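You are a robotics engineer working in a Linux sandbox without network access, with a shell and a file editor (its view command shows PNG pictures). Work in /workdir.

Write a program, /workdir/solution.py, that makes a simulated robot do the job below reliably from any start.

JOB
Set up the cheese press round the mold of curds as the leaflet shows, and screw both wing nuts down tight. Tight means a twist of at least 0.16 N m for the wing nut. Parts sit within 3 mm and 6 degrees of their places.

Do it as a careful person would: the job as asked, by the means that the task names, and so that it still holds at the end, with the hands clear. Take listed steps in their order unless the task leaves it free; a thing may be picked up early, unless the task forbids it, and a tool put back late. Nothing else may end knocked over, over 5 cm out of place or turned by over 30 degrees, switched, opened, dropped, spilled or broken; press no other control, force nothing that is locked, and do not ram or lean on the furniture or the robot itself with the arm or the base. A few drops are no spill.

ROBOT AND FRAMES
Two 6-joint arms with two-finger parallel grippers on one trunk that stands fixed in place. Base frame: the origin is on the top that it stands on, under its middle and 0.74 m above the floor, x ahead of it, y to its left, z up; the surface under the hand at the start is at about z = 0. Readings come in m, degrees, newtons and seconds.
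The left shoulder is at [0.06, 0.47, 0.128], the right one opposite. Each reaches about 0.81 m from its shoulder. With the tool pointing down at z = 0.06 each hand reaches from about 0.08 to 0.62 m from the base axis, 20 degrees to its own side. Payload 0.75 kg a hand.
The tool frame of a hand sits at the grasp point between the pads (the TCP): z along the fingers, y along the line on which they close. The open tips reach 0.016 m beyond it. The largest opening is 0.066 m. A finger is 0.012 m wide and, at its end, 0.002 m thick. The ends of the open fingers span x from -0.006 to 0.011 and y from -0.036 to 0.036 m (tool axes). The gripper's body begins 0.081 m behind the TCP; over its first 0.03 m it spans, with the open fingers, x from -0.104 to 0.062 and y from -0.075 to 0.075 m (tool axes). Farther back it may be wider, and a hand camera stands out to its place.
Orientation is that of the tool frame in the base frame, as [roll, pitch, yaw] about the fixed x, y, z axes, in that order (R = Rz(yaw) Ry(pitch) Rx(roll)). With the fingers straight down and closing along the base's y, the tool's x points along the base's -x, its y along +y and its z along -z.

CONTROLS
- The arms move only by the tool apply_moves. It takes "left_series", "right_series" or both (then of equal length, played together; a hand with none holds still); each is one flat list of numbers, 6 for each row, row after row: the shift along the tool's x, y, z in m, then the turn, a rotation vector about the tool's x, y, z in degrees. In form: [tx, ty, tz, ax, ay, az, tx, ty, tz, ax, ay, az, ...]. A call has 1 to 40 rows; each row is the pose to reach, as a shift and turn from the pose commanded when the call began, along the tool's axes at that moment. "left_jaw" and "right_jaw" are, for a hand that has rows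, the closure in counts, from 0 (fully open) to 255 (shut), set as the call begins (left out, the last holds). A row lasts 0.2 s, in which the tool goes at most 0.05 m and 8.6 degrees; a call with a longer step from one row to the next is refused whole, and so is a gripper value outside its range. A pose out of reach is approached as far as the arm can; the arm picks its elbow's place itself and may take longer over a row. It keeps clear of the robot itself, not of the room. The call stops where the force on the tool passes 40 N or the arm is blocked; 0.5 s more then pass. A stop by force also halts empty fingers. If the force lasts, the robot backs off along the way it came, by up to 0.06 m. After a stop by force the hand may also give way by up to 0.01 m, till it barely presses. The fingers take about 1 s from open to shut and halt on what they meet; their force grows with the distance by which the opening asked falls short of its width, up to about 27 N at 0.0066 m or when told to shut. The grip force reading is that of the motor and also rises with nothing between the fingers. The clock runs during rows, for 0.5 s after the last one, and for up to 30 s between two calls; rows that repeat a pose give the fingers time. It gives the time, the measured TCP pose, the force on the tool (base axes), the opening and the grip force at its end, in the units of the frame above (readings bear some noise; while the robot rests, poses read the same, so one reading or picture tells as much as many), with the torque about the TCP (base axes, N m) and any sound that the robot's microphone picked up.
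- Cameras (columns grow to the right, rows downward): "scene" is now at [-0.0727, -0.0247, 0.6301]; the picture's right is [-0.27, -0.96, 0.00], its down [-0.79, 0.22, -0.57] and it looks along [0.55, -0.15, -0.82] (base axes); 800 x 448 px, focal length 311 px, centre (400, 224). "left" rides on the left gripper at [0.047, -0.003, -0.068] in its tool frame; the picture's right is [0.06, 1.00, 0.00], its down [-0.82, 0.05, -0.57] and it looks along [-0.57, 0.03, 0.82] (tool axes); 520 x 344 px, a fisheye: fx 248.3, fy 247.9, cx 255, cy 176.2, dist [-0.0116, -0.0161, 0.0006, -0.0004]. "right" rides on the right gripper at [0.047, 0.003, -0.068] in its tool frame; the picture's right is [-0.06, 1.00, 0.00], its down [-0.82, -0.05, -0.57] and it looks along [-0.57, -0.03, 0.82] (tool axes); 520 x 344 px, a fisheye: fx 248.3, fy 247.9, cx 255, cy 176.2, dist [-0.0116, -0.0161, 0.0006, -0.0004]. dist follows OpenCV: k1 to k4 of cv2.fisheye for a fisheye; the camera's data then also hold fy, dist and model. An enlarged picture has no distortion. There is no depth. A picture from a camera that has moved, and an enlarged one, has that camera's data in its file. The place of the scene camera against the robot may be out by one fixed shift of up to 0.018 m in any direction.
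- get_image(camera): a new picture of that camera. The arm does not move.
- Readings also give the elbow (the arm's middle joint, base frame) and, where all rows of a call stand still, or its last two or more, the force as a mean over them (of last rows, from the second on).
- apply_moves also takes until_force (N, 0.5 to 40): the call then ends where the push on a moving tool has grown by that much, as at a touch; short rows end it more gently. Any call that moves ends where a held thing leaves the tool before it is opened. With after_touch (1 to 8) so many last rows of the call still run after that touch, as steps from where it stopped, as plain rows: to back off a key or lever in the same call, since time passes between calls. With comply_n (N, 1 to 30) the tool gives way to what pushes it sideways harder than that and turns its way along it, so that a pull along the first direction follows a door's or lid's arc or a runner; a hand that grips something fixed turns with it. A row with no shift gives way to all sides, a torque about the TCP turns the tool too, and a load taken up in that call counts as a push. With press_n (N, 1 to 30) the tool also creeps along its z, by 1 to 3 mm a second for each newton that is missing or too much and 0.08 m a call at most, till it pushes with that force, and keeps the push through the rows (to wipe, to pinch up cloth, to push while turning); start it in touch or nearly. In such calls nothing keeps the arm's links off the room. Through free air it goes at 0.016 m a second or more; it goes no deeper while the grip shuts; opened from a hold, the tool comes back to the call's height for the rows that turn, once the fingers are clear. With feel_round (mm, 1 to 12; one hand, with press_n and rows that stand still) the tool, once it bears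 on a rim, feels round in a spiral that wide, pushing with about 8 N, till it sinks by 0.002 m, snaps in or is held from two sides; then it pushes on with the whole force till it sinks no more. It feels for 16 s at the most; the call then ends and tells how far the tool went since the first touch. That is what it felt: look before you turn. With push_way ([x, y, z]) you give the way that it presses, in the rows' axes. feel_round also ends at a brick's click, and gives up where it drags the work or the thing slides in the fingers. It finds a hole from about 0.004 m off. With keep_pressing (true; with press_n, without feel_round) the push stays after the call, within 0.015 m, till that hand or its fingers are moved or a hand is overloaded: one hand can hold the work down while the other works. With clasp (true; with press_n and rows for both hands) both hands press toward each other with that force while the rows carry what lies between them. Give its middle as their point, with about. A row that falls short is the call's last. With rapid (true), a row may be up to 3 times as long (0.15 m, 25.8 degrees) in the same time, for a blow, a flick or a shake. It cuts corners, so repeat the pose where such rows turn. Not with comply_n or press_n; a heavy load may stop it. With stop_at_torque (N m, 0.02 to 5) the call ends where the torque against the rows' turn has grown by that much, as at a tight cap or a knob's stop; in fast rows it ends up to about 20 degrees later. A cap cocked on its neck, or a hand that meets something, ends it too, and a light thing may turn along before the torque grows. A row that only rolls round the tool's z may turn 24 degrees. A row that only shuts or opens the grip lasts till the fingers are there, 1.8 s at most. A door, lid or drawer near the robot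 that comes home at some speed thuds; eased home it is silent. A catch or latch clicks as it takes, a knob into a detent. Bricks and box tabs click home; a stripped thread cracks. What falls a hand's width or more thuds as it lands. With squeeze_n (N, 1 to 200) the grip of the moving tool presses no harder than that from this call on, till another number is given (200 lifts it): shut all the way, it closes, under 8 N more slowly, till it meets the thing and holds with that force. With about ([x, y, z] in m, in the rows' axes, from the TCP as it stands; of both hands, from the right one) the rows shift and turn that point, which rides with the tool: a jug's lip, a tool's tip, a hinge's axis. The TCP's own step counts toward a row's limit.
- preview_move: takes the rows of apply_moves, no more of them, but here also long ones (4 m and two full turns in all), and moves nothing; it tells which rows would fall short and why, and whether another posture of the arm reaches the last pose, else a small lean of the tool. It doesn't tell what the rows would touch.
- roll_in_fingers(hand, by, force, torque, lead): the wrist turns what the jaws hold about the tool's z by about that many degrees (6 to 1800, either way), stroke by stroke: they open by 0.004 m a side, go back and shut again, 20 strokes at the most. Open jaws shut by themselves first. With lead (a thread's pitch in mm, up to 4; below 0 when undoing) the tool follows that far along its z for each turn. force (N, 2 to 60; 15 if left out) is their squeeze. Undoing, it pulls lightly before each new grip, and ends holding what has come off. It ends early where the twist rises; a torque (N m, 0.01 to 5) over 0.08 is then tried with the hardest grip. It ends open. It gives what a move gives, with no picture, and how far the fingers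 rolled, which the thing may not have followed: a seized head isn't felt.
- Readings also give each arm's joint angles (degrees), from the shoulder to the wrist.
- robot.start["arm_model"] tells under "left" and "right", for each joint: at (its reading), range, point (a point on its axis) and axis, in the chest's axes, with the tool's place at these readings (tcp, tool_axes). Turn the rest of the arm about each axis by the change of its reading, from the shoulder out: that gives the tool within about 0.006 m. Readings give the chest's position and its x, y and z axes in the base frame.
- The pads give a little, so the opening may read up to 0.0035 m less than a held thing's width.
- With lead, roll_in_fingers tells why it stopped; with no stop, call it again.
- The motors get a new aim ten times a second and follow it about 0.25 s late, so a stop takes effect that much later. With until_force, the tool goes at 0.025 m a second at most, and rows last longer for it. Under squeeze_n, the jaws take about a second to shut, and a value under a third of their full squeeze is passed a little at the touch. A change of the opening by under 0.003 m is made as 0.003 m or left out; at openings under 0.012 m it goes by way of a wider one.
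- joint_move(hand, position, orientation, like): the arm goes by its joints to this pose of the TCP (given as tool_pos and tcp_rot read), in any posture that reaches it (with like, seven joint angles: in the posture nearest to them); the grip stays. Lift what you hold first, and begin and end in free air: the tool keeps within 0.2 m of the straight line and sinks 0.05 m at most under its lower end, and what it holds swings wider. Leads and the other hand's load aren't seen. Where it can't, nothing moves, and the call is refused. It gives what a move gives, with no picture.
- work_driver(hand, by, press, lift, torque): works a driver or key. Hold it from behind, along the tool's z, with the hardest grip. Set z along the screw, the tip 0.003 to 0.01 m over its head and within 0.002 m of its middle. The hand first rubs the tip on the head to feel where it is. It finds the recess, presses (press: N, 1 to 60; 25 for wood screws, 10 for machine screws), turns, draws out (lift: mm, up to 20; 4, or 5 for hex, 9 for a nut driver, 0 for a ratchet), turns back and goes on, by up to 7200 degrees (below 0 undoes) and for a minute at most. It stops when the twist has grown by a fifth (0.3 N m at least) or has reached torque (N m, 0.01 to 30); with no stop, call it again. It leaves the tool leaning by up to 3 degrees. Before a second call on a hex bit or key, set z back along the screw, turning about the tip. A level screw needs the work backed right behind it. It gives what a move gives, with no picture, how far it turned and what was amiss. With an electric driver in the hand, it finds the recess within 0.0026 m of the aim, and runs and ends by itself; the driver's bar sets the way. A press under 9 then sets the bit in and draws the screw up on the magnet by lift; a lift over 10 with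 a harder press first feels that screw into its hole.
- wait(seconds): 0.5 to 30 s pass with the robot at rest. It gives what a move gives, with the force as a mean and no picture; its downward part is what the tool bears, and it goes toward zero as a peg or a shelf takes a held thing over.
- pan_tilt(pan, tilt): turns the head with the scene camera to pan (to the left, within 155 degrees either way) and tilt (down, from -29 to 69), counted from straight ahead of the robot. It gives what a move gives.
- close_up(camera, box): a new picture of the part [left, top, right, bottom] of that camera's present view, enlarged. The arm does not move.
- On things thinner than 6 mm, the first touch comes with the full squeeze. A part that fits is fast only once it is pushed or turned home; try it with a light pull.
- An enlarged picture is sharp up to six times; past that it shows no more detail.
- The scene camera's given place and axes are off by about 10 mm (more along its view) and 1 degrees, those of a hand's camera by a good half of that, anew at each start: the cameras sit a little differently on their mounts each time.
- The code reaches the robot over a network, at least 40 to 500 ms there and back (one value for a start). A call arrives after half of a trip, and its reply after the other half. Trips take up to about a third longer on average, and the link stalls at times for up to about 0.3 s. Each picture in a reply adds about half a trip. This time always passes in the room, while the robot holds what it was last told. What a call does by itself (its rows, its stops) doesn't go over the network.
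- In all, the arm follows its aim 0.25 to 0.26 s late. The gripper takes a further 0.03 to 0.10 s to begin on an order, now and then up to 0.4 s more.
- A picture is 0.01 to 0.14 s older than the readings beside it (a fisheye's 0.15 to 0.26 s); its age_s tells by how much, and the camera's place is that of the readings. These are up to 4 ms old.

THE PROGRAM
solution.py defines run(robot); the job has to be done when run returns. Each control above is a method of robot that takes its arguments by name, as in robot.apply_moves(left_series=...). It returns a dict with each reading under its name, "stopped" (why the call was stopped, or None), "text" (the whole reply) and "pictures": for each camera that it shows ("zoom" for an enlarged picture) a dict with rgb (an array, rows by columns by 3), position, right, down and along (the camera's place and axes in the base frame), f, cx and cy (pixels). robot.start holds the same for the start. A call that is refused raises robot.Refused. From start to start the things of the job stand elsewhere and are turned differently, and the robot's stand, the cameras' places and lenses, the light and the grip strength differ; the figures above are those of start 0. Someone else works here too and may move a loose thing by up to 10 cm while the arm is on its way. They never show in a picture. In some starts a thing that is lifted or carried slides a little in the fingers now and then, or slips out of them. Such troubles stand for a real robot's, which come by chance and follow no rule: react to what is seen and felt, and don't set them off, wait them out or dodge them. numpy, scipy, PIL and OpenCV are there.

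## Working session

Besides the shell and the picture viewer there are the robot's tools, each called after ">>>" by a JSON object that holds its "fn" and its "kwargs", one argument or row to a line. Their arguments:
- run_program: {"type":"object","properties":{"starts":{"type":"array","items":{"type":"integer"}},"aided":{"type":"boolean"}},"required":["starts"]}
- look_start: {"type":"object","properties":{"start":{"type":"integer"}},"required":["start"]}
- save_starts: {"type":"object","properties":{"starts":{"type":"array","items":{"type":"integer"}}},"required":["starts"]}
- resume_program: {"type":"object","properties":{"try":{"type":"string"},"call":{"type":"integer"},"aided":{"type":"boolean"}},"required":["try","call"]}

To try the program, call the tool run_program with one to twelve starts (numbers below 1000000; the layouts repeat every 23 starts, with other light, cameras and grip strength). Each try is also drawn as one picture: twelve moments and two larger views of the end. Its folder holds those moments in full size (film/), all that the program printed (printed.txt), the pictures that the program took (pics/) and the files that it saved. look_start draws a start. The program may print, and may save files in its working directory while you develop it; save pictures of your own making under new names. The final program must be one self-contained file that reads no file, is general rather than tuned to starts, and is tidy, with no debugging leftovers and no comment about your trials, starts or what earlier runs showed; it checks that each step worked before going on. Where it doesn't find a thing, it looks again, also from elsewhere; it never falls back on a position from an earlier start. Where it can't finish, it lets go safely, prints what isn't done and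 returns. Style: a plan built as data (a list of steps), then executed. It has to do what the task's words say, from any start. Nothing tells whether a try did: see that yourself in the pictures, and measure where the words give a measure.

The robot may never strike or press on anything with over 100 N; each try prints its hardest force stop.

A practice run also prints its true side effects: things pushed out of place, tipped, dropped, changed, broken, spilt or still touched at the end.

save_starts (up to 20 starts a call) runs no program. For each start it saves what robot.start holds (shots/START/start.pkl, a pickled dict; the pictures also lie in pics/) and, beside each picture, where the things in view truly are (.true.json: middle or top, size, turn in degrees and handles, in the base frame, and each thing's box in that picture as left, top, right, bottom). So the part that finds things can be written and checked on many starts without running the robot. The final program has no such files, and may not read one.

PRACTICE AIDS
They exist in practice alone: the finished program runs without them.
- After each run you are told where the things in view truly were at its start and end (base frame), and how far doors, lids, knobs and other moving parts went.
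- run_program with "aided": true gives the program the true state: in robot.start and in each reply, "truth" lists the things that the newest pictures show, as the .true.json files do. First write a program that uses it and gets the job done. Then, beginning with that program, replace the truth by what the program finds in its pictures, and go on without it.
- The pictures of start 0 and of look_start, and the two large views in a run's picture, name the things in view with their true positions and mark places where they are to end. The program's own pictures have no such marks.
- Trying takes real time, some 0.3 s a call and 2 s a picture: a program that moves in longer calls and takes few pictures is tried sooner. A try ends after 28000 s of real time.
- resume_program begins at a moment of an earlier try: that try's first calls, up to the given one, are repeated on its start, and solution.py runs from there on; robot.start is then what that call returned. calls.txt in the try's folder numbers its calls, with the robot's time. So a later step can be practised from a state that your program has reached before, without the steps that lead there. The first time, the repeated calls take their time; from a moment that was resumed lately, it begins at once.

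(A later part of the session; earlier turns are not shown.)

>>> {"fn": "run_program", "kwargs": {
  "starts": [29,32,46,48,51,52,55,56,58,62,63,72],
  "aided": true
}}

```text
start 29: the program ran to its end; ended at 1569 s after 740 calls; force stops 0; side effects: none; picture: runs/036_start29/film.png
truly, at the start (base frame, m): drip pan middle [0.181, 0.232, 0.021], turned 117.0 degrees; cheese mold middle [0.415, 0.24, 0.053], turned -14.0 degrees; follower disc middle [0.339, -0.28, 0.026], turned -166.0 degrees; pusher block middle [0.355, -0.495, 0.035], turned -44.0 degrees; cross bar middle [0.466, -0.311, 0.02], turned -110.0 degrees; thrust collar middle [0.254, -0.3, 0.017], turned 170.0 degrees; thrust collar middle [0.247, -0.486, 0.017], turned -91.0 degrees; wing nut middle [0.174, -0.227, 0.009], turned -36.0 degrees; wing nut middle [0.161, -0.329, 0.009], turned -83.0 degrees; blue cutting board middle [0.35, 0.237, 0.005], turned -89.0 degrees; blue peg board middle [0.363, -0.363, 0.009], turned -91.0 degrees
truly, at the end (base frame, m): drip pan middle [0.305, -0.05, 0.044], turned 130.0 degrees; cheese mold middle [0.306, -0.049, 0.079], turned -47.0 degrees; follower disc middle [0.307, -0.049, 0.105], turned -149.0 degrees; pusher block middle [0.306, -0.049, 0.124], turned 27.0 degrees; cross bar middle [0.306, -0.05, 0.159], turned -90.0 degrees; thrust collar middle [0.304, 0.05, 0.176], turned 145.0 degrees; thrust collar middle [0.305, -0.15, 0.176], turned -36.0 degrees; wing nut middle [0.305, -0.15, 0.195], turned -129.0 degrees; wing nut middle [0.305, 0.05, 0.195], turned 40.0 degrees; blue peg board middle [0.363, -0.363, 0.009], turned -91.0 degrees; blue cutting board middle [0.35, 0.237, 0.005], turned -89.0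 degrees
The right wing nut bore a twist of 0.46 N m.
The left wing nut bore a twist of 0.47 N m.
The press is set up and tight.
cpu 274

start 32: the program ran to its end; ended at 1790 s after 769 calls; force stops 0; side effects: none; picture: runs/036_start32/film.png
truly, at the start (base frame, m): drip pan middle [0.195, 0.253, 0.021], turned 85.0 degrees; cheese mold middle [0.411, 0.219, 0.053], turned -65.0 degrees; follower disc middle [0.356, -0.385, 0.026], turned -118.0 degrees; pusher block middle [0.518, -0.31, 0.035], turned -156.0 degrees; cross bar middle [0.455, -0.355, 0.02], turned -90.0 degrees; thrust collar middle [0.148, -0.336, 0.007], turned -166.0 degrees; thrust collar middle [0.195, -0.196, 0.01], turned -179.0 degrees; wing nut middle [0.249, -0.343, 0.019], turned 51.0 degrees; wing nut middle [0.196, -0.376, 0.019], turned 109.0 degrees; blue cutting board middle [0.32, 0.274, 0.005], turned -80.0 degrees; blue peg board middle [0.355, -0.355, 0.009], turned -90.0 degrees; cheese press base middle [0.305, -0.05, 0.095], turned -90.0 degrees
truly, at the end (base frame, m): drip pan middle [0.305, -0.05, 0.044], turned 74.0 degrees; cheese mold middle [0.306, -0.049, 0.079], turned -123.0 degrees; follower disc middle [0.306, -0.049, 0.105], turned -66.0 degrees; pusher block middle [0.307, -0.049, 0.124], turned -117.0 degrees; cross bar middle [0.306, -0.05, 0.159], turned -90.0 degrees; thrust collar middle [0.305, -0.15, 0.176], turned -173.0 degrees; thrust collar middle [0.305, 0.05, 0.176], turned -66.0 degrees; wing nut middle [0.305, -0.15, 0.195], turned -25.0 degrees; wing nut middle [0.305, 0.05, 0.195], turned -150.0 degrees; blue peg board middle [0.355, -0.355, 0.009], turned -90.0 degrees; blue cutting board middle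 [0.32, 0.274, 0.005], turned -80.0 degrees
The right wing nut bore a twist of 0.55 N m.
The left wing nut bore a twist of 0.49 N m.
The press is set up and tight.
cpu 288

start 46: the program ran to its end; ended at 1373 s after 735 calls; force stops 0; side effects: none; picture: runs/036_start46/film.png
truly, at the start (base frame, m): drip pan middle [0.174, 0.251, 0.02], turned -39.0 degrees; cheese mold middle [0.464, 0.299, 0.053], turned -140.0 degrees; follower disc middle [0.444, -0.352, 0.026], turned -7.0 degrees; pusher block middle [0.336, -0.332, 0.035], turned 160.0 degrees; cross bar middle [0.433, -0.45, 0.02], turned -177.0 degrees; thrust collar middle [0.19, -0.469, 0.011], turned 99.0 degrees; thrust collar middle [0.292, -0.275, 0.017], turned -153.0 degrees; wing nut middle [0.168, -0.239, 0.009], turned -91.0 degrees; wing nut middle [0.191, -0.34, 0.009], turned 61.0 degrees; blue cutting board middle [0.349, 0.299, 0.005], turned -87.0 degrees; blue peg board middle [0.363, -0.337, 0.009], turned -88.0 degrees
truly, at the end (base frame, m): drip pan middle [0.306, -0.05, 0.044], turned -64.0 degrees; cheese mold middle [0.305, -0.05, 0.079], turned 146.0 degrees; follower disc middle [0.305, -0.049, 0.105], turned 44.0 degrees; pusher block middle [0.306, -0.049, 0.124], turned -159.0 degrees; cross bar middle [0.305, -0.05, 0.159], turned -90.0 degrees; thrust collar middle [0.305, 0.049, 0.176], turned -167.0 degrees; thrust collar middle [0.305, -0.15, 0.176], turned -145.0 degrees; wing nut middle [0.305, 0.05, 0.195], turned 87.0 degrees; wing nut middle [0.305, -0.15, 0.195], turned 150.0 degrees; blue peg board middle [0.363, -0.337, 0.009], turned -88.0 degrees; blue cutting board middle [0.349, 0.299, 0.005], turned -87.0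 degrees
The right wing nut bore a twist of 0.42 N m.
The left wing nut bore a twist of 0.47 N m.
The press is set up and tight.
cpu 287

start 48: the program ran to its end; ended at 1441 s after 756 calls; force stops 0; side effects: none; picture: runs/036_start48/film.png
truly, at the start (base frame, m): drip pan middle [0.176, 0.309, 0.019], turned -142.0 degrees; cheese mold middle [0.459, 0.353, 0.053], turned 38.0 degrees; follower disc middle [0.341, -0.187, 0.026], turned -88.0 degrees; pusher block middle [0.317, -0.385, 0.035], turned 34.0 degrees; cross bar middle [0.468, -0.361, 0.02], turned -43.0 degrees; thrust collar middle [0.184, -0.24, 0.012], turned 90.0 degrees; thrust collar middle [0.148, -0.138, 0.007], turned 92.0 degrees; wing nut middle [0.237, -0.331, 0.019], turned -21.0 degrees; wing nut middle [0.288, -0.11, 0.011], turned 1.0 degrees; cheese press base middle [0.305, 0.05, 0.095], turned -90.0 degrees; blue peg board middle [0.359, -0.252, 0.009], turned -88.0 degrees; cheese press leaflet middle [0.645, 0.05, 0.133], turned -90.0 degrees; blue cutting board middle [0.357, 0.352, 0.005], turned -91.0 degrees
truly, at the end (base frame, m): drip pan middle [0.306, 0.05, 0.044], turned -94.0 degrees; cheese mold middle [0.305, 0.05, 0.079], turned 11.0 degrees; follower disc middle [0.306, 0.051, 0.105], turned -37.0 degrees; pusher block middle [0.306, 0.051, 0.124], turned 94.0 degrees; cross bar middle [0.305, 0.05, 0.159], turned -90.0 degrees; thrust collar middle [0.305, 0.15, 0.176], turned 60.0 degrees; thrust collar middle [0.305, -0.05, 0.176], turned 79.0 degrees; wing nut middle [0.305, 0.15, 0.195], turned 43.0 degrees; wing nut middle [0.305, -0.05, 0.195], turned -20.0 degrees; blue cutting board middle [0.357, 0.352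, 0.005], turned -91.0 degrees; blue peg board middle [0.359, -0.252, 0.009], turned -88.0 degrees
The right wing nut bore a twist of 0.42 N m.
The left wing nut bore a twist of 0.50 N m.
The press is set up and tight.
cpu 290

start 51: the program ran to its end; ended at 1377 s after 673 calls; force stops 0; side effects: none; picture: runs/036_start51/film.png
truly, at the start (base frame, m): drip pan middle [0.222, 0.24, 0.021], turned -84.0 degrees; cheese mold middle [0.426, 0.333, 0.053], turned -64.0 degrees; follower disc middle [0.339, -0.317, 0.026], turned 84.0 degrees; pusher block middle [0.342, -0.541, 0.021], turned -7.0 degrees; cross bar middle [0.461, -0.447, 0.02], turned 101.0 degrees; thrust collar middle [0.188, -0.32, 0.017], turned 99.0 degrees; thrust collar middle [0.187, -0.378, 0.017], turned 39.0 degrees; wing nut middle [0.279, -0.452, 0.019], turned -88.0 degrees; wing nut middle [0.233, -0.295, 0.019], turned 60.0 degrees; blue peg board middle [0.348, -0.358, 0.009], turned -94.0 degrees; blue cutting board middle [0.326, 0.291, 0.005], turned -95.0 degrees
truly, at the end (base frame, m): drip pan middle [0.305, -0.049, 0.044], turned -94.0 degrees; cheese mold middle [0.305, -0.049, 0.079], turned -105.0 degrees; follower disc middle [0.306, -0.049, 0.105], turned 109.0 degrees; pusher block middle [0.306, -0.049, 0.124], turned -1.0 degrees; cross bar middle [0.305, -0.051, 0.159], turned 90.0 degrees; thrust collar middle [0.305, 0.05, 0.176], turned -15.0 degrees; thrust collar middle [0.305, -0.151, 0.176], turned 50.0 degrees; wing nut middle [0.305, 0.05, 0.195], turned 17.0 degrees; wing nut middle [0.305, -0.15, 0.195], turned 29.0 degrees; blue peg board middle [0.348, -0.358, 0.009], turned -94.0 degrees; blue cutting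 board middle [0.326, 0.291, 0.005], turned -95.0 degrees
The right wing nut bore a twist of 0.49 N m.
The left wing nut bore a twist of 0.47 N m.
The press is set up and tight.
cpu 254

start 52: the program ran to its end; ended at 1289 s after 661 calls; force stops 0; side effects: none; picture: runs/036_start52/film.png
truly, at the start (base frame, m): drip pan middle [0.181, 0.232, 0.021], turned 117.0 degrees; cheese mold middle [0.415, 0.24, 0.053], turned -14.0 degrees; follower disc middle [0.339, -0.28, 0.026], turned -167.0 degrees; pusher block middle [0.355, -0.495, 0.035], turned -44.0 degrees; cross bar middle [0.465, -0.312, 0.02], turned -110.0 degrees; thrust collar middle [0.254, -0.3, 0.017], turned 170.0 degrees; thrust collar middle [0.247, -0.486, 0.017], turned -91.0 degrees; wing nut middle [0.174, -0.227, 0.009], turned -36.0 degrees; wing nut middle [0.161, -0.329, 0.009], turned -83.0 degrees; blue peg board middle [0.363, -0.363, 0.009], turned -91.0 degrees; blue cutting board middle [0.35, 0.236, 0.005], turned -89.0 degrees
truly, at the end (base frame, m): drip pan middle [0.305, -0.051, 0.044], turned -170.0 degrees; cheese mold middle [0.305, -0.051, 0.079], turned -44.0 degrees; follower disc middle [0.305, -0.05, 0.105], turned -149.0 degrees; pusher block middle [0.304, -0.05, 0.124], turned 49.0 degrees; cross bar middle [0.305, -0.051, 0.159], turned -90.0 degrees; thrust collar middle [0.306, 0.05, 0.176], turned 164.0 degrees; thrust collar middle [0.304, -0.151, 0.176], turned -31.0 degrees; wing nut middle [0.305, -0.15, 0.195], turned -28.0 degrees; wing nut middle [0.305, 0.05, 0.195], turned 41.0 degrees; blue peg board middle [0.363, -0.363, 0.009], turned -91.0 degrees; blue cutting board middle [0.35, 0.236, 0.005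], turned -89.0 degrees
The right wing nut bore a twist of 0.40 N m.
The left wing nut bore a twist of 0.43 N m.
The press is set up and tight.
cpu 242

start 55: the program ran to its end; ended at 1641 s after 710 calls; force stops 0; side effects: none; picture: runs/036_start55/film.png
truly, at the start (base frame, m): drip pan middle [0.195, 0.253, 0.021], turned 85.0 degrees; cheese mold middle [0.411, 0.219, 0.053], turned -65.0 degrees; follower disc middle [0.356, -0.385, 0.026], turned -118.0 degrees; pusher block middle [0.518, -0.31, 0.035], turned -156.0 degrees; cross bar middle [0.455, -0.355, 0.02], turned -90.0 degrees; thrust collar middle [0.148, -0.336, 0.007], turned -166.0 degrees; thrust collar middle [0.195, -0.196, 0.01], turned -179.0 degrees; wing nut middle [0.249, -0.343, 0.019], turned 51.0 degrees; wing nut middle [0.196, -0.376, 0.019], turned 109.0 degrees; blue peg board middle [0.355, -0.355, 0.009], turned -90.0 degrees; blue cutting board middle [0.32, 0.274, 0.005], turned -80.0 degrees; cheese press base middle [0.305, -0.05, 0.095], turned -90.0 degrees
truly, at the end (base frame, m): drip pan middle [0.305, -0.05, 0.044], turned 74.0 degrees; cheese mold middle [0.305, -0.049, 0.079], turned -88.0 degrees; follower disc middle [0.305, -0.049, 0.105], turned -66.0 degrees; pusher block middle [0.305, -0.048, 0.124], turned -118.0 degrees; cross bar middle [0.305, -0.05, 0.159], turned -90.0 degrees; thrust collar middle [0.306, -0.149, 0.176], turned -168.0 degrees; thrust collar middle [0.304, 0.05, 0.176], turned 115.0 degrees; wing nut middle [0.305, -0.15, 0.195], turned -34.0 degrees; wing nut middle [0.305, 0.05, 0.195], turned 129.0 degrees; blue peg board middle [0.355, -0.355, 0.009], turned -90.0 degrees; blue cutting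 board middle [0.32, 0.274, 0.005], turned -80.0 degrees
The right wing nut bore a twist of 0.51 N m.
The left wing nut bore a twist of 0.42 N m.
The press is set up and tight.
cpu 265

start 56: the program ran to its end; ended at 1476 s after 729 calls; force stops 0; side effects: none; picture: runs/036_start56/film.png
truly, at the start (base frame, m): drip pan middle [0.19, 0.308, 0.021], turned 154.0 degrees; cheese mold middle [0.363, 0.296, 0.053], turned -109.0 degrees; follower disc middle [0.427, -0.255, 0.026], turned -171.0 degrees; pusher block middle [0.396, -0.435, 0.035], turned -23.0 degrees; cross bar middle [0.461, -0.369, 0.02], turned 0.0 degrees; thrust collar middle [0.242, -0.35, 0.017], turned 15.0 degrees; thrust collar middle [0.146, -0.203, 0.007], turned 47.0 degrees; wing nut middle [0.174, -0.313, 0.009], turned 92.0 degrees; wing nut middle [0.174, -0.385, 0.009], turned -137.0 degrees; blue cutting board middle [0.354, 0.329, 0.005], turned -90.0 degrees; blue peg board middle [0.354, -0.322, 0.009], turned -88.0 degrees
truly, at the end (base frame, m): drip pan middle [0.306, 0.0, 0.044], turned 95.0 degrees; cheese mold middle [0.305, 0.001, 0.079], turned -162.0 degrees; follower disc middle [0.306, 0.002, 0.105], turned -143.0 degrees; pusher block middle [0.306, 0.003, 0.124], turned 32.0 degrees; cross bar middle [0.304, 0.001, 0.159], turned 90.0 degrees; thrust collar middle [0.304, -0.1, 0.176], turned 38.0 degrees; thrust collar middle [0.304, 0.1, 0.176], turned -14.0 degrees; wing nut middle [0.305, 0.1, 0.195], turned 93.0 degrees; wing nut middle [0.305, -0.1, 0.195], turned 50.0 degrees; blue cutting board middle [0.354, 0.329, 0.005], turned -90.0 degrees; blue peg board middle [0.354, -0.322, 0.009], turned -88.0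 degrees
The right wing nut bore a twist of 0.43 N m.
The left wing nut bore a twist of 0.47 N m.
The press is set up and tight.
cpu 281

start 58: the program ran to its end; ended at 1335 s after 730 calls; force stops 0; side effects: none; picture: runs/036_start58/film.png
truly, at the start (base frame, m): drip pan middle [0.214, 0.316, 0.021], turned 141.0 degrees; cheese mold middle [0.468, 0.365, 0.053], turned 21.0 degrees; follower disc middle [0.307, -0.393, 0.026], turned -87.0 degrees; pusher block middle [0.329, -0.279, 0.035], turned -54.0 degrees; cross bar middle [0.431, -0.383, 0.02], turned 70.0 degrees; thrust collar middle [0.29, -0.105, 0.012], turned -125.0 degrees; thrust collar middle [0.177, -0.403, 0.007], turned -29.0 degrees; wing nut middle [0.14, -0.335, 0.009], turned 86.0 degrees; wing nut middle [0.222, -0.163, 0.019], turned -43.0 degrees; blue cutting board middle [0.347, 0.347, 0.005], turned -89.0 degrees; blue peg board middle [0.355, -0.255, 0.009], turned -90.0 degrees
truly, at the end (base frame, m): drip pan middle [0.306, 0.051, 0.044], turned 108.0 degrees; cheese mold middle [0.305, 0.05, 0.079], turned -21.0 degrees; follower disc middle [0.306, 0.051, 0.105], turned -12.0 degrees; pusher block middle [0.306, 0.052, 0.124], turned 16.0 degrees; cross bar middle [0.306, 0.051, 0.159], turned 90.0 degrees; thrust collar middle [0.305, 0.15, 0.176], turned -80.0 degrees; thrust collar middle [0.305, -0.05, 0.176], turned -91.0 degrees; wing nut middle [0.305, 0.15, 0.195], turned 100.0 degrees; wing nut middle [0.305, -0.05, 0.195], turned 161.0 degrees; blue cutting board middle [0.347, 0.347, 0.005], turned -89.0 degrees; blue peg board middle [0.355, -0.255, 0.009], turned -90.0 degrees
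The right wing nut bore a twist of 0.52 N m.
The left wing nut bore a twist of 0.52 N m.
The press is set up and tight.
cpu 295

start 62: the program ran to its end; ended at 1822 s after 914 calls; force stops 0; side effects: none; picture: runs/036_start62/film.png
truly, at the start (base frame, m): drip pan middle [0.222, 0.315, 0.021], turned -141.0 degrees; cheese mold middle [0.458, 0.291, 0.053], turned 171.0 degrees; follower disc middle [0.34, -0.29, 0.026], turned -90.0 degrees; pusher block middle [0.556, -0.398, 0.021], turned -81.0 degrees; cross bar middle [0.349, -0.497, 0.02], turned -94.0 degrees; thrust collar middle [0.191, -0.296, 0.017], turned -67.0 degrees; thrust collar middle [0.153, -0.254, 0.007], turned -61.0 degrees; wing nut middle [0.25, -0.434, 0.019], turned -78.0 degrees; wing nut middle [0.167, -0.383, 0.009], turned 117.0 degrees; blue peg board middle [0.355, -0.355, 0.009], turned -90.0 degrees; blue cutting board middle [0.347, 0.276, 0.005], turned -82.0 degrees
truly, at the end (base frame, m): drip pan middle [0.305, -0.05, 0.044], turned 160.0 degrees; cheese mold middle [0.306, -0.049, 0.079], turned 91.0 degrees; follower disc middle [0.306, -0.048, 0.105], turned -67.0 degrees; pusher block middle [0.306, -0.047, 0.124], turned -173.0 degrees; cross bar middle [0.305, -0.049, 0.159], turned -90.0 degrees; thrust collar middle [0.305, 0.05, 0.176], turned -24.0 degrees; thrust collar middle [0.305, -0.149, 0.176], turned -75.0 degrees; wing nut middle [0.305, 0.05, 0.195], turned 40.0 degrees; wing nut middle [0.305, -0.15, 0.195], turned 169.0 degrees; blue peg board middle [0.355, -0.355, 0.009], turned -90.0 degrees; blue cutting board middle [0.347, 0.276, 0.005], turned -82.0 degrees
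The right wing nut bore a twist of 0.42 N m.
The left wing nut bore a twist of 0.44 N m.
The press is set up and tight.
cpu 354

start 63: the program ran to its end; ended at 1541 s after 785 calls; force stops 0; side effects: none; picture: runs/036_start63/film.png
truly, at the start (base frame, m): drip pan middle [0.249, 0.386, 0.021], turned 129.0 degrees; cheese mold middle [0.446, 0.31, 0.053], turned -13.0 degrees; follower disc middle [0.333, -0.285, 0.026], turned -53.0 degrees; pusher block middle [0.363, -0.438, 0.021], turned -167.0 degrees; cross bar middle [0.45, -0.214, 0.02], turned -86.0 degrees; thrust collar middle [0.148, -0.381, 0.007], turned 95.0 degrees; thrust collar middle [0.181, -0.296, 0.012], turned -96.0 degrees; wing nut middle [0.232, -0.188, 0.019], turned 10.0 degrees; wing nut middle [0.157, -0.157, 0.009], turned -142.0 degrees; cheese press base middle [0.305, 0.05, 0.095], turned -90.0 degrees; blue peg board middle [0.355, -0.255, 0.009], turned -90.0 degrees; cheese press leaflet middle [0.638, 0.083, 0.133], turned -91.0 degrees; blue cutting board middle [0.346, 0.385, 0.005], turned -88.0 degrees
truly, at the end (base frame, m): drip pan middle [0.305, 0.05, 0.044], turned 57.0 degrees; cheese mold middle [0.306, 0.05, 0.079], turned -31.0 degrees; follower disc middle [0.306, 0.05, 0.105], turned 28.0 degrees; pusher block middle [0.306, 0.049, 0.124], turned -2.0 degrees; cross bar middle [0.305, 0.051, 0.159], turned -90.0 degrees; thrust collar middle [0.305, -0.049, 0.176], turned -165.0 degrees; thrust collar middle [0.305, 0.149, 0.176], turned -114.0 degrees; wing nut middle [0.305, 0.15, 0.195], turned 50.0 degrees; wing nut middle [0.305, -0.05, 0.195], turned -123.0 degrees; blue cutting board middle [0.346, 0.385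, 0.005], turned -88.0 degrees; blue peg board middle [0.355, -0.255, 0.009], turned -90.0 degrees
The right wing nut bore a twist of 0.53 N m.
The left wing nut bore a twist of 0.42 N m.
The press is set up and tight.
cpu 311

start 72: the program ran to its end; ended at 1927 s after 982 calls; force stops 0; side effects: none; picture: runs/036_start72/film.png
truly, at the start (base frame, m): drip pan middle [0.197, 0.323, 0.021], turned 103.0 degrees; cheese mold middle [0.487, 0.349, 0.053], turned 167.0 degrees; follower disc middle [0.34, -0.19, 0.026], turned -90.0 degrees; pusher block middle [0.326, -0.363, 0.035], turned 103.0 degrees; cross bar middle [0.474, -0.207, 0.02], turned 69.0 degrees; thrust collar middle [0.155, -0.31, 0.007], turned 103.0 degrees; thrust collar middle [0.168, -0.132, 0.01], turned -86.0 degrees; wing nut middle [0.138, -0.135, 0.009], turned 62.0 degrees; wing nut middle [0.175, -0.39, 0.009], turned 148.0 degrees; cheese press base middle [0.305, 0.05, 0.095], turned -90.0 degrees; cheese press leaflet middle [0.645, 0.05, 0.133], turned -90.0 degrees; blue peg board middle [0.355, -0.255, 0.009], turned -90.0 degrees; blue cutting board middle [0.345, 0.347, 0.005], turned -84.0 degrees
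truly, at the end (base frame, m): drip pan middle [0.306, 0.051, 0.044], turned 54.0 degrees; cheese mold middle [0.306, 0.05, 0.079], turned 125.0 degrees; follower disc middle [0.306, 0.051, 0.105], turned -47.0 degrees; pusher block middle [0.306, 0.051, 0.124], turned 167.0 degrees; cross bar middle [0.305, 0.051, 0.159], turned 90.0 degrees; thrust collar middle [0.304, -0.05, 0.176], turned 102.0 degrees; thrust collar middle [0.305, 0.15, 0.176], turned 22.0 degrees; wing nut middle [0.305, -0.05, 0.195], turned -14.0 degrees; wing nut middle [0.305, 0.15, 0.195], turned 105.0 degrees; blue cutting board middle [0.345, 0.347, 0.005], turned -84.0 degrees; blue peg board middle [0.355, -0.255, 0.009], turned -90.0 degrees
The right wing nut bore a twist of 0.42 N m.
The left wing nut bore a twist of 0.53 N m.
The press is set up and tight.
cpu 394
```

```bash
cd /workdir/dev; cat t52.py; python3 t52.py 036; grep -E "SETBACK" ../runs/036_*/trace.txt | cut -c9-170; for s in 56 62; do echo == $s; sed -n '/STEP drip/,/STEP right collar/p' ../runs/036_start$s/trace.txt | cut -c1-170; done
```

```text
import pickle,glob,sys,numpy as np
np.set_printoptions(precision=1,suppress=True,linewidth=200)
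for run in sys.argv[1:]:
  for d in sorted(glob.glob(f'/workdir/runs/{run}_*')):
    L=pickle.load(open(d+'/log.pkl','rb'))
    last={}
    for n,k,r in L:
        for t in r.get('truth') or []:
            last.setdefault(t['name'],[])
        names={t['name'] for t in r.get('truth') or []}
        for nm in names: last[nm]=[t for t in r['truth'] if t['name']==nm]
    if 'cheese press base' in last: c=np.array(last['cheese press base'][0]['centre'])
    else: c=np.mean([t['centre'] for t in last['wing nut']],0)
    print(d[-11:],'press',c[:2]*1e3, *[f"{nm.split()[0 if nm[0] in 'fp' else 1]} {(np.array(last[nm][0]['centre'])-c)[:2]*1e3}" for nm in ('drip pan','cheese mold','follower disc','pusher block','cross bar')])
print(last['drip pan'])
036_start29 press [305. -50.] pan [0. 0.] mold [1. 1.] follower [2. 1.] pusher [1. 1.] bar [1. 0.]
036_start32 press [305. -50.] pan [0. 0.] mold [1. 1.] follower [1. 1.] pusher [2. 1.] bar [1. 0.]
036_start46 press [305. -50.] pan [1. 0.] mold [0. 0.] follower [0. 1.] pusher [1. 1.] bar [0. 0.]
036_start48 press [305.  50.] pan [1. 0.] mold [0. 0.] follower [1. 1.] pusher [1. 1.] bar [0. 0.]
036_start51 press [305. -50.] pan [0. 1.] mold [0. 1.] follower [1. 1.] pusher [1. 1.] bar [ 0. -1.]
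036_start52 press [305. -50.] pan [ 0. -1.] mold [ 0. -1.] follower [0. 0.] pusher [-1.  0.] bar [ 0. -1.]
036_start55 press [305. -50.] pan [0. 0.] mold [0. 1.] follower [0. 1.] pusher [0. 2.] bar [0. 0.]
036_start56 press [305.   0.] pan [1. 0.] mold [0. 1.] follower [1. 2.] pusher [1. 3.] bar [-1.  1.]
036_start58 press [305.  50.] pan [1. 1.] mold [0. 0.] follower [1. 1.] pusher [1. 2.] bar [1. 1.]
036_start62 press [305. -50.] pan [0. 0.] mold [1. 1.] follower [1. 2.] pusher [1. 3.] bar [0. 1.]
036_start63 press [305.  50.] pan [0. 0.] mold [1. 0.] follower [1. 0.] pusher [ 1. -1.] bar [0. 1.]
036_start72 press [305.  50.] pan [1. 1.] mold [1. 0.] follower [1. 1.] pusher [1. 1.] bar [0. 1.]
[{'name': 'drip pan', 'centre': [0.306, 0.051, 0.044], 'size': [0.14, 0.14, 0.022], 'yaw': 54.0, 'tilt': 0, 'foot_top_z': [0.033, 0.055]}]
036_start29/trace.txt:[147] SETBACK the part has slipped ['persist', 'mount', 'take', 'check_load']
036_start32/trace.txt:[115] SETBACK the part has slid in the fingers ['main', 'persist', 'mount', 'take']
036_start46/trace.txt:[66] SETBACK the part has been moved ['persist', 'mount', 'take', 'check_unmoved']
036_start48/trace.txt:[105] SETBACK the part has slid in the fingers ['main', 'persist', 'mount', 'take']
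036_start48/trace.txt:[532] SETBACK the fingers missed the part ['main', 'persist', 'mount', 'take']
036_start55/trace.txt:[350] SETBACK the left hand is held back ['persist', 'mount', 'take', 'align']
036_start56/trace.txt:[313] SETBACK the part sits too crookedly in the fingers ['persist', 'mount', 'insert', 'goal_for']
036_start56/trace.txt:[482] SETBACK the part has been moved ['persist', 'mount', 'take', 'check_unmoved']
036_start58/trace.txt:[190] SETBACK the part has been moved ['persist', 'mount', 'take', 'check_unmoved']
036_start62/trace.txt:[106] SETBACK the part has slid in the fingers ['main', 'persist', 'mount', 'take']
036_start62/trace.txt:[496] SETBACK the right arm was stopped: stopped in row 7 (right hand): the held thing left the tool; the commanded pose is now the measured
036_start63/trace.txt:[73] SETBACK the part is not seen in the fingers ['persist', 'mount', 'take', 'check_load']
036_start72/trace.txt:[191] SETBACK the right arm was stopped: stopped in row 5 (right hand): the held thing left the tool; the commanded pose is now the measured
036_start72/trace.txt:[541] SETBACK the fingers missed the part ['main', 'persist', 'mount', 'take']
036_start72/trace.txt:[651] SETBACK the right arm cannot reach there ['take', 'align', 'slide', 'send', 'command']
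036_start72/trace.txt:[720] SETBACK the part has slipped ['persist', 'mount', 'insert', 'check_load']
== 56
[62] STEP drip pan t 132.2
[66]  seen pan 0.77 [178.66 314.82  21.31] tilt 0.1 roll -0 err [0.11 0.72 0.31]
[66]  move left cost 0.90 width 3 open 17 gripcost 0.00 lean 0 0 to [290.17   4.86  33.  ] 0 1.5 s 
[74]   held pan 0.69 [-0.1 -0.4 -0.7  1.  -0.8  0.1] gap 2.7 err [-0.04 -0.76  0.51]
[79]   held pan 0.81 [ 0.1  0.1 -0.4  0.4  0.   0. ] gap 2.7 err [ 0.06 -0.71  0.62]
[88]   lowered [290.4   4.3  51.3] -> [290.4   4.2  34.8] left 1.8 [1.3, -1.7, 11.7] err [-0.79 -0.64  0.6 ]
[95]  seen pan 0.80 [291.26   4.73  43.68] tilt 0.0 roll 0 err [ 0.09 -0.12 -0.32]
[95] STEP mold t 217.2
[99]  seen mold 0.72 [351.43 299.65  53.2 ] tilt 0.3 roll 0 err [ 0.02 -0.56  0.2 ]
[99]  move left cost 0.16 width 3 open 17 gripcost 0.00 lean 0 0 to [290.53   4.84  37.  ] 0 0.1 s 
[109]   held mold 0.64 [ 3.7 -0.2 -0.2  0.4  0.3  0.2] gap 2.5 err [-0.02 -0.28  0.89]
[109]   held mold 0.44 [ 0.4 -0.4 -5.5  0.2  1.9 -0.5] gap 2.5 err [ 1.24 -1.57 -0.61]
[109]   held mold 0.37 [ 3.7 -0.4 -1.2 -0.1  0.4 -0.1] gap 2.5 err [ -0.16  -0.07 -11.65]
[109]   held mold 0.37 [ 0.2 -0.1  4.8  0.   0.5 -0.1] gap 2.5 err [  2.45  -2.08 -24.79]
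[109]   held mold 0.42 [-0.   0.   0.2  0.1  0.7  0. ] gap 2.5 err [  2.71  -2.22 -27.28]
[113]   held mold 0.69 [ 0.5  0.3  1.1  0.5 -0.2  0.5] gap 2.5 err [-0.15  0.34 -0.02]
[121]   lowered [290.9   4.5  47.8] -> [290.1   5.4  37.4] left 0.4 [-2.8, 4.8, -5.5] err [-0.11  0.31 -0.13]
[128]  seen mold 0.78 [290.57   4.85  79.11] tilt 0.2 roll 0 err [ 0.39 -0.01 -0.89]
[128] STEP follower t 283.1
[133]  seen follower 0.85 [ 409.4  -252.15   26.18] tilt 0.1 roll -0 err [ 0.03 -0.69  0.18]
[133]  move right cost 0.24 width 25 open 39 gripcost 0.00 lean 0 0 to [290.29   4.85  89.  ] 0 0.1 s 
[141]   held follower 0.82 [ 0.6  0.   0.3 -0.2 -0.9  0. ] gap 24.6 err [-0.52 -0.38 -0.07]
[146]   held follower 0.86 [ 0.1  0.1  0.6  0.2 -0.4  0.1] gap 24.6 err [ 0.27  0.6  -1.1 ]
[163]   lowered [290.7   4.9 126.7] -> [290.    5.9  87.5] left 8.5 [2.1, 2.2, 12.6] err [-0.38 -0.11 -0.98]
[170]  seen follower 0.73 [290.35   6.32 111.92] tilt 0.6 roll 1 err [0.16 0.46 6.92]
[170] STEP pusher t 359.2
[174]  seen pusher 0.85 [ 376.74 -431.88   34.27] tilt 0.0 roll 0 err [ 0.34 -0.77 -0.73]
[174]  move right cost 0.31 width 42 open 58 gripcost 0.00 lean 0 0 to [290.29   5.32 105.42] 0 0.1 s 
[184]   held pusher 0.78 [ 0.1  0.6 -0.5 -0.1  0.1 -0.1] gap 40.7 err [-0.13 -0.56 -0.61]
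[188]   held pusher 0.79 [ 0.1 -0.   0.  -0.   0.5  0. ] gap 40.3 err [0.4  0.05 0.33]
[203]   lowered [290.    4.9 130.9] -> [291.5   7.1 101.9] left 0.4 [-2.4, -3.3, -0.5] err [ 0.38 -0.2  -0.24]
[210]  seen pusher 0.89 [291.82   5.84 124.66] tilt 2.5 roll 1 err [-0.37 -1.    0.66]
[210] STEP cross bar t 427.2
[215]  seen bar 0.82 [ 441.89 -366.     18.83] tilt 0.3 roll 0 err [-0.23 -0.18 -1.17]
[215]  move right cost 1.24 width 36 open 52 gripcost 0.20 lean 5 5 to [290.17   4.86 149.78] 0 0.4 s 
[224]   held bar 0.92 [-0.2  0.6 -0.4  0.2  0.   0. ] gap 35.3 err [-0.13 -0.47 -1.03]
[230]   held bar 0.91 [-0.  -0.3 -0.6 -0.4  0.1  0.1] gap 35.3 err [ 0.37  0.64 -0.05]
[252]   lowered [290.7   5.  195.3] -> [290.    5.8 148.8] left 1.0 [3.1, 4.4, 14.2] err [-0.15  0.82 -0.17]
[259]  seen bar 0.85 [290.34   5.77 159.58] tilt 0.8 roll 0 err [ 0.15 -0.09  0.58]
[259] STEP right collar t 506.9
== 62
[60] STEP drip pan t 127.2
[64]  seen pan 0.79 [211.37 310.45  21.57] tilt 0.2 roll -0 err [0.17 0.01 0.57]
[64]  move left cost 0.95 width 3 open 17 gripcost 0.00 lean 0 0 to [298.5  -53.56  33.  ] 0 1.5 s 
[72]   held pan 0.61 [ 2.1 -0.1  1.7  0.   0.6 -0.3] gap 2.2 err [-0.42 -0.38 -0.21]
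[72]   held pan 0.46 [-0.  -0.4 -3.2 -0.4 -0.4 -0.4] gap 2.2 err [ 1.11 -1.96 -1.82]
[72]   held pan 0.34 [-0.1  0.1 -2.  -0.1 -0.4  0.4] gap 2.2 err [  2.24  -2.27 -10.36]
[72]   held pan 0.32 [ 0.   0.1  0.5 -0.2  0.8  0.1] gap 2.2 err [  1.68  -1.83 -19.78]
[72]   held pan 0.25 [-0.1  0.2 -1.  -0.  -0.   0.4] gap 2.2 err [  2.15  -2.07 -25.47]
[77]   held pan 0.71 [ 0.   0.  -1.1  1.  -0.6 -0.2] gap 2.2 err [ 0.05 -0.17 -0.68]
[86]   lowered [298.9 -53.4  49.8] -> [298.4 -53.9  33.2] left 0.2 [0.2, -1.9, 4.3] err [-0.16 -0.39  0.04]
[93]  seen pan 0.74 [298.34 -53.65  43.73] tilt 0.2 roll 0 err [-0.16 -0.1  -0.27]
[93] STEP mold t 214.2
[97]  seen mold 0.82 [447.79 289.56  52.43] tilt 0.2 roll 0 err [ 0.31  0.34 -0.57]
[97]  move left cost 0.29 width 3 open 17 gripcost 0.00 lean 0 0 to [298.46 -53.57  37.  ] 0 0.1 s 
[106]   held mold 0.26 [ -0.6  -0.2   4.5  -2.4 -11.2  -0.5] gap 3.7 err [10.99 -0.8  22.45]
[106]   held mold 0.34 [ -0.1   0.5   2.1  -1.9 -13.5  -0.4] gap 3.7 err [12.14 -1.17 17.7 ]
[106]   held mold 0.33 [ -0.5   0.7   4.4  -2.7 -14.2  -0.6] gap 3.7 err [12.89 -1.01  9.12]
[106]   held mold 0.48 [ 0.4  0.1  2.9  4.   2.1 -0.2] gap 3.7 err [ 2.12  1.91 -2.52]
[106]   held mold 0.51 [ 0.7  1.   0.8  1.7  0.6 -0.3] gap 3.7 err [ 4.22  3.29 -5.55]
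[106] SETBACK the part has slid in the fingers ['main', 'persist', 'mount', 'take']
[123] found 2 views 15 s {'mold': [[442, 287, 53]], 'follower': [[337, -294, 25]], 'pusher': [[554, -399, 21]], 'bar': [[349, -493, 20]], 'collar': [[150, -260, 6], [188,
[127]  seen mold 0.77 [441.47 287.24  52.38] tilt 0.5 roll -0 err [-0.02  0.09 -0.62]
[127]  move left cost 0.33 width 3 open 17 gripcost 0.00 lean 0 0 to [298.46 -53.57  37.  ] 0 0.1 s 
[136]   held mold 0.69 [ 4.3  0.4  0.3  0.6 -0.5  0.4] gap 3.5 err [-0.3   0.38 -0.52]
[139]   held mold 0.78 [-0.1 -0.1  0.2 -0.1  0.  -0.1] gap 3.5 err [-0.72 -0.46  0.  ]
[145]   align 6 calls [-0.5 -0.9  2.2 -0.3 -0.1 -0.1]
[150]   lowered [298.1 -54.9  49.4] -> [298.4 -53.8  36.8] left -0.2 [5.1, -11.7, -2.3] err [-0.11 -0.25 -0.67]
[157]  seen mold 0.76 [298.68 -53.61  78.91] tilt 0.3 roll 0 err [ 0.18 -0.05 -1.09]
[157] STEP follower t 348.4
[162]  seen follower 0.85 [ 336.42 -293.56   26.71] tilt 0.6 roll 1 err [ 0.09 -0.43  0.71]
[162]  move right cost 0.23 width 25 open 39 gripcost 0.00 lean 1 0 to [298.56 -53.6   89.  ] 0 0.1 s 
[171]   held follower 0.85 [ 0.8  0.3  0.8 -0.6 -1.4 -0.1] gap 24.8 err [ 0.01 -0.51 -0.3 ]
[174]   held follower 0.87 [-0.3  0.1  0.5  0.3  0.1  0. ] gap 24.6 err [ 0.17 -0.51 -0.24]
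[180]   align 6 calls [-0.2  0.9  0.7  0.3 -0.2  0.1]
[195]   lowered [298.5 -52.5 126.7] -> [298.6 -52.4  87.6] left 8.6 [1.3, 0.8, 13.9] err [ 0.05  0.01 -0.94]
[202]  seen follower 0.83 [298.97 -52.92 104.8 ] tilt 1.1 roll -1 err [ 0.48 -0.36 -0.2 ]
[202] STEP pusher t 424.3
[206]  seen pusher 0.78 [ 553.85 -399.22   21.13] tilt 89.7 roll -6 err [ 0.27 -0.64  0.13]
[206]  no move 0.0
[206]  no move 0.1
[206]  move right cost 0.24 width 42 open 58 gripcost 0.00 lean 4 0 to [139.7   55.1   20.84] 90 0.4 s 
[214]   held pusher 0.79 [ 0.5 -0.7 -0.5  1.  -0.4 -0.6] gap 40.3 err [-1.25 -1.31  0.45]
[220]   held pusher 0.78 [-0.8  0.2 -0.3 -0.2  5.4 -0.1] gap 40.2 err [0.11 0.17 0.5 ]
[223]   lowered [139.9  55.9  24.5] -> [139.5  55.2  21.1] left 0.2 [-0.6, -1.0, 3.5] err [ 0.81 -0.45  0.06]
[232]  seen pusher 0.82 [136.32  80.1   21.52] tilt 89.2 roll -9 err [-0.59 -0.45  0.52]
[232]  no move 0.1
[232]  move left cost 2.75 width 42 open 58 gripcost 0.00 lean 38 42 to [141.9   83.9    3.03] 10 0.5 s 
[242]   held pusher 0.90 [ 0.3  0.7 -0.1 -0.5 -1.6  1. ] gap 40.6 err [-0.4   0.15  0.73]
[244]   held pusher 0.84 [-0.4  0.6  4.1 -1.9  5.2 -0.3] gap 40.6 err [-2.31 -2.49 -2.53]
[250]   lowered [141.6  84.3   6.3] -> [141.2  83.4   2.4] left -0.6 [-0.4, -0.9, 1.2] err [-1.58 -2.01 -3.06]
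[258]  seen pusher 0.77 [146.76  96.22  24.96] tilt 1.2 roll -1 err [ 0.03 -0.44 -0.04]
[258]  move right cost 0.46 width 42 open 58 gripcost 0.00 lean 9 7 to [298.6  -53.25  98.31] 0 0.1 s 
[270]   held pusher 0.74 [ 0.5 -0.3 -0.3 -0.3 -1.2 -0.1] gap 40.6 err [0.06 0.07 0.29]
[273]   held pusher 0.84 [ 0.1 -0.  -0.1  0.1  0.1  0. ] gap 40.6 err [ 0.37  0.29 -0.31]
[288]   lowered [298.1 -53.5 124.6] -> [299.7 -51.6  98.7] left 4.4 [1.5, 1.1, 13.0] err [ 0.13 -0.56 -0.4 ]
[295]  seen pusher 0.85 [300.02 -53.38 124.18] tilt 2.9 roll 3 err [ 0.54 -1.83  0.18]
[295]  move right cost 0.42 width 42 open 58 gripcost 0.00 lean 3 0 to [298.6  -53.25  98.31] 0 0.1 s 
[306]   held pusher 0.77 [-0.6 -1.   0.6 -2.9 -0.8  0. ] gap 41.3 err [ 0.95 -0.16 -1.02]
[308]   held pusher 0.77 [-0.1  0.  -0.  -0.   0.2 -0. ] gap 41.3 err [ 1.14 -0.25 -0.67]
[321]   lowered [298.6 -53.5 123.7] -> [299.5 -52.3  98.1] left 3.8 [1.8, 2.1, 12.2] err [ 0.05  0.34 -0.97]
[329]  seen pusher 0.87 [298.75 -51.57 124.33] tilt 2.4 roll 1 err [-0.74  0.97  0.33]
[329]  move right cost 0.46 width 42 open 58 gripcost 0.00 lean 2 0 to [298.6  -53.25  98.31] 0 0.4 s 
[338]   held pusher 0.79 [-0.2 -0.1  0.6  0.6  3.4 -0. ] gap 41.1 err [ 0.11 -0.17 -1.52]
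[340]   held pusher 0.79 [ 0.  0. -0. -0.  0. -0.] gap 41.1 err [ 0.84  0.66 -0.31]
[352]   lowered [298.6 -53.2 124.2] -> [298.5 -51.9  98.2] left 3.9 [2.7, 3.0, 12.5] err [-0.22  0.54 -0.9 ]
[359]  seen pusher 0.88 [298.84 -52.11 123.99] tilt 0.6 roll 0 err [ 0.36 -0.55 -0.01]
[359] STEP cross bar t 706.6
[363]  seen bar 0.82 [ 348.28 -495.87   21.91] tilt 4.8 roll 4 err [0.52 4.14 1.91]
[363]  move right cost 0.97 width 36 open 52 gripcost 0.20 lean 5 0 to [298.5  -53.56 149.09] 0 0.4 s 
[372]   held bar 0.90 [-3.9 -0.5  0.9  3.3  0.5 -0.3] gap 35.5 err [-0.64  0.13 -0.03]
[379]   held bar 0.91 [-0.3  0.  -0.2 -0.3 -0.1 -0.1] gap 35.5 err [-0.31 -0.34  0.65]
[399]   lowered [298.  -53.6 195.2] -> [299.1 -52.5 149. ] left 1.9 [1.3, 2.7, 14.7] err [ 0.61 -0.   -0.01]
[406]  seen bar 0.85 [299.11 -53.04 158.72] tilt 0.1 roll 0 err [ 0.61  0.52 -0.28]
[406] STEP right collar t 781.8
```

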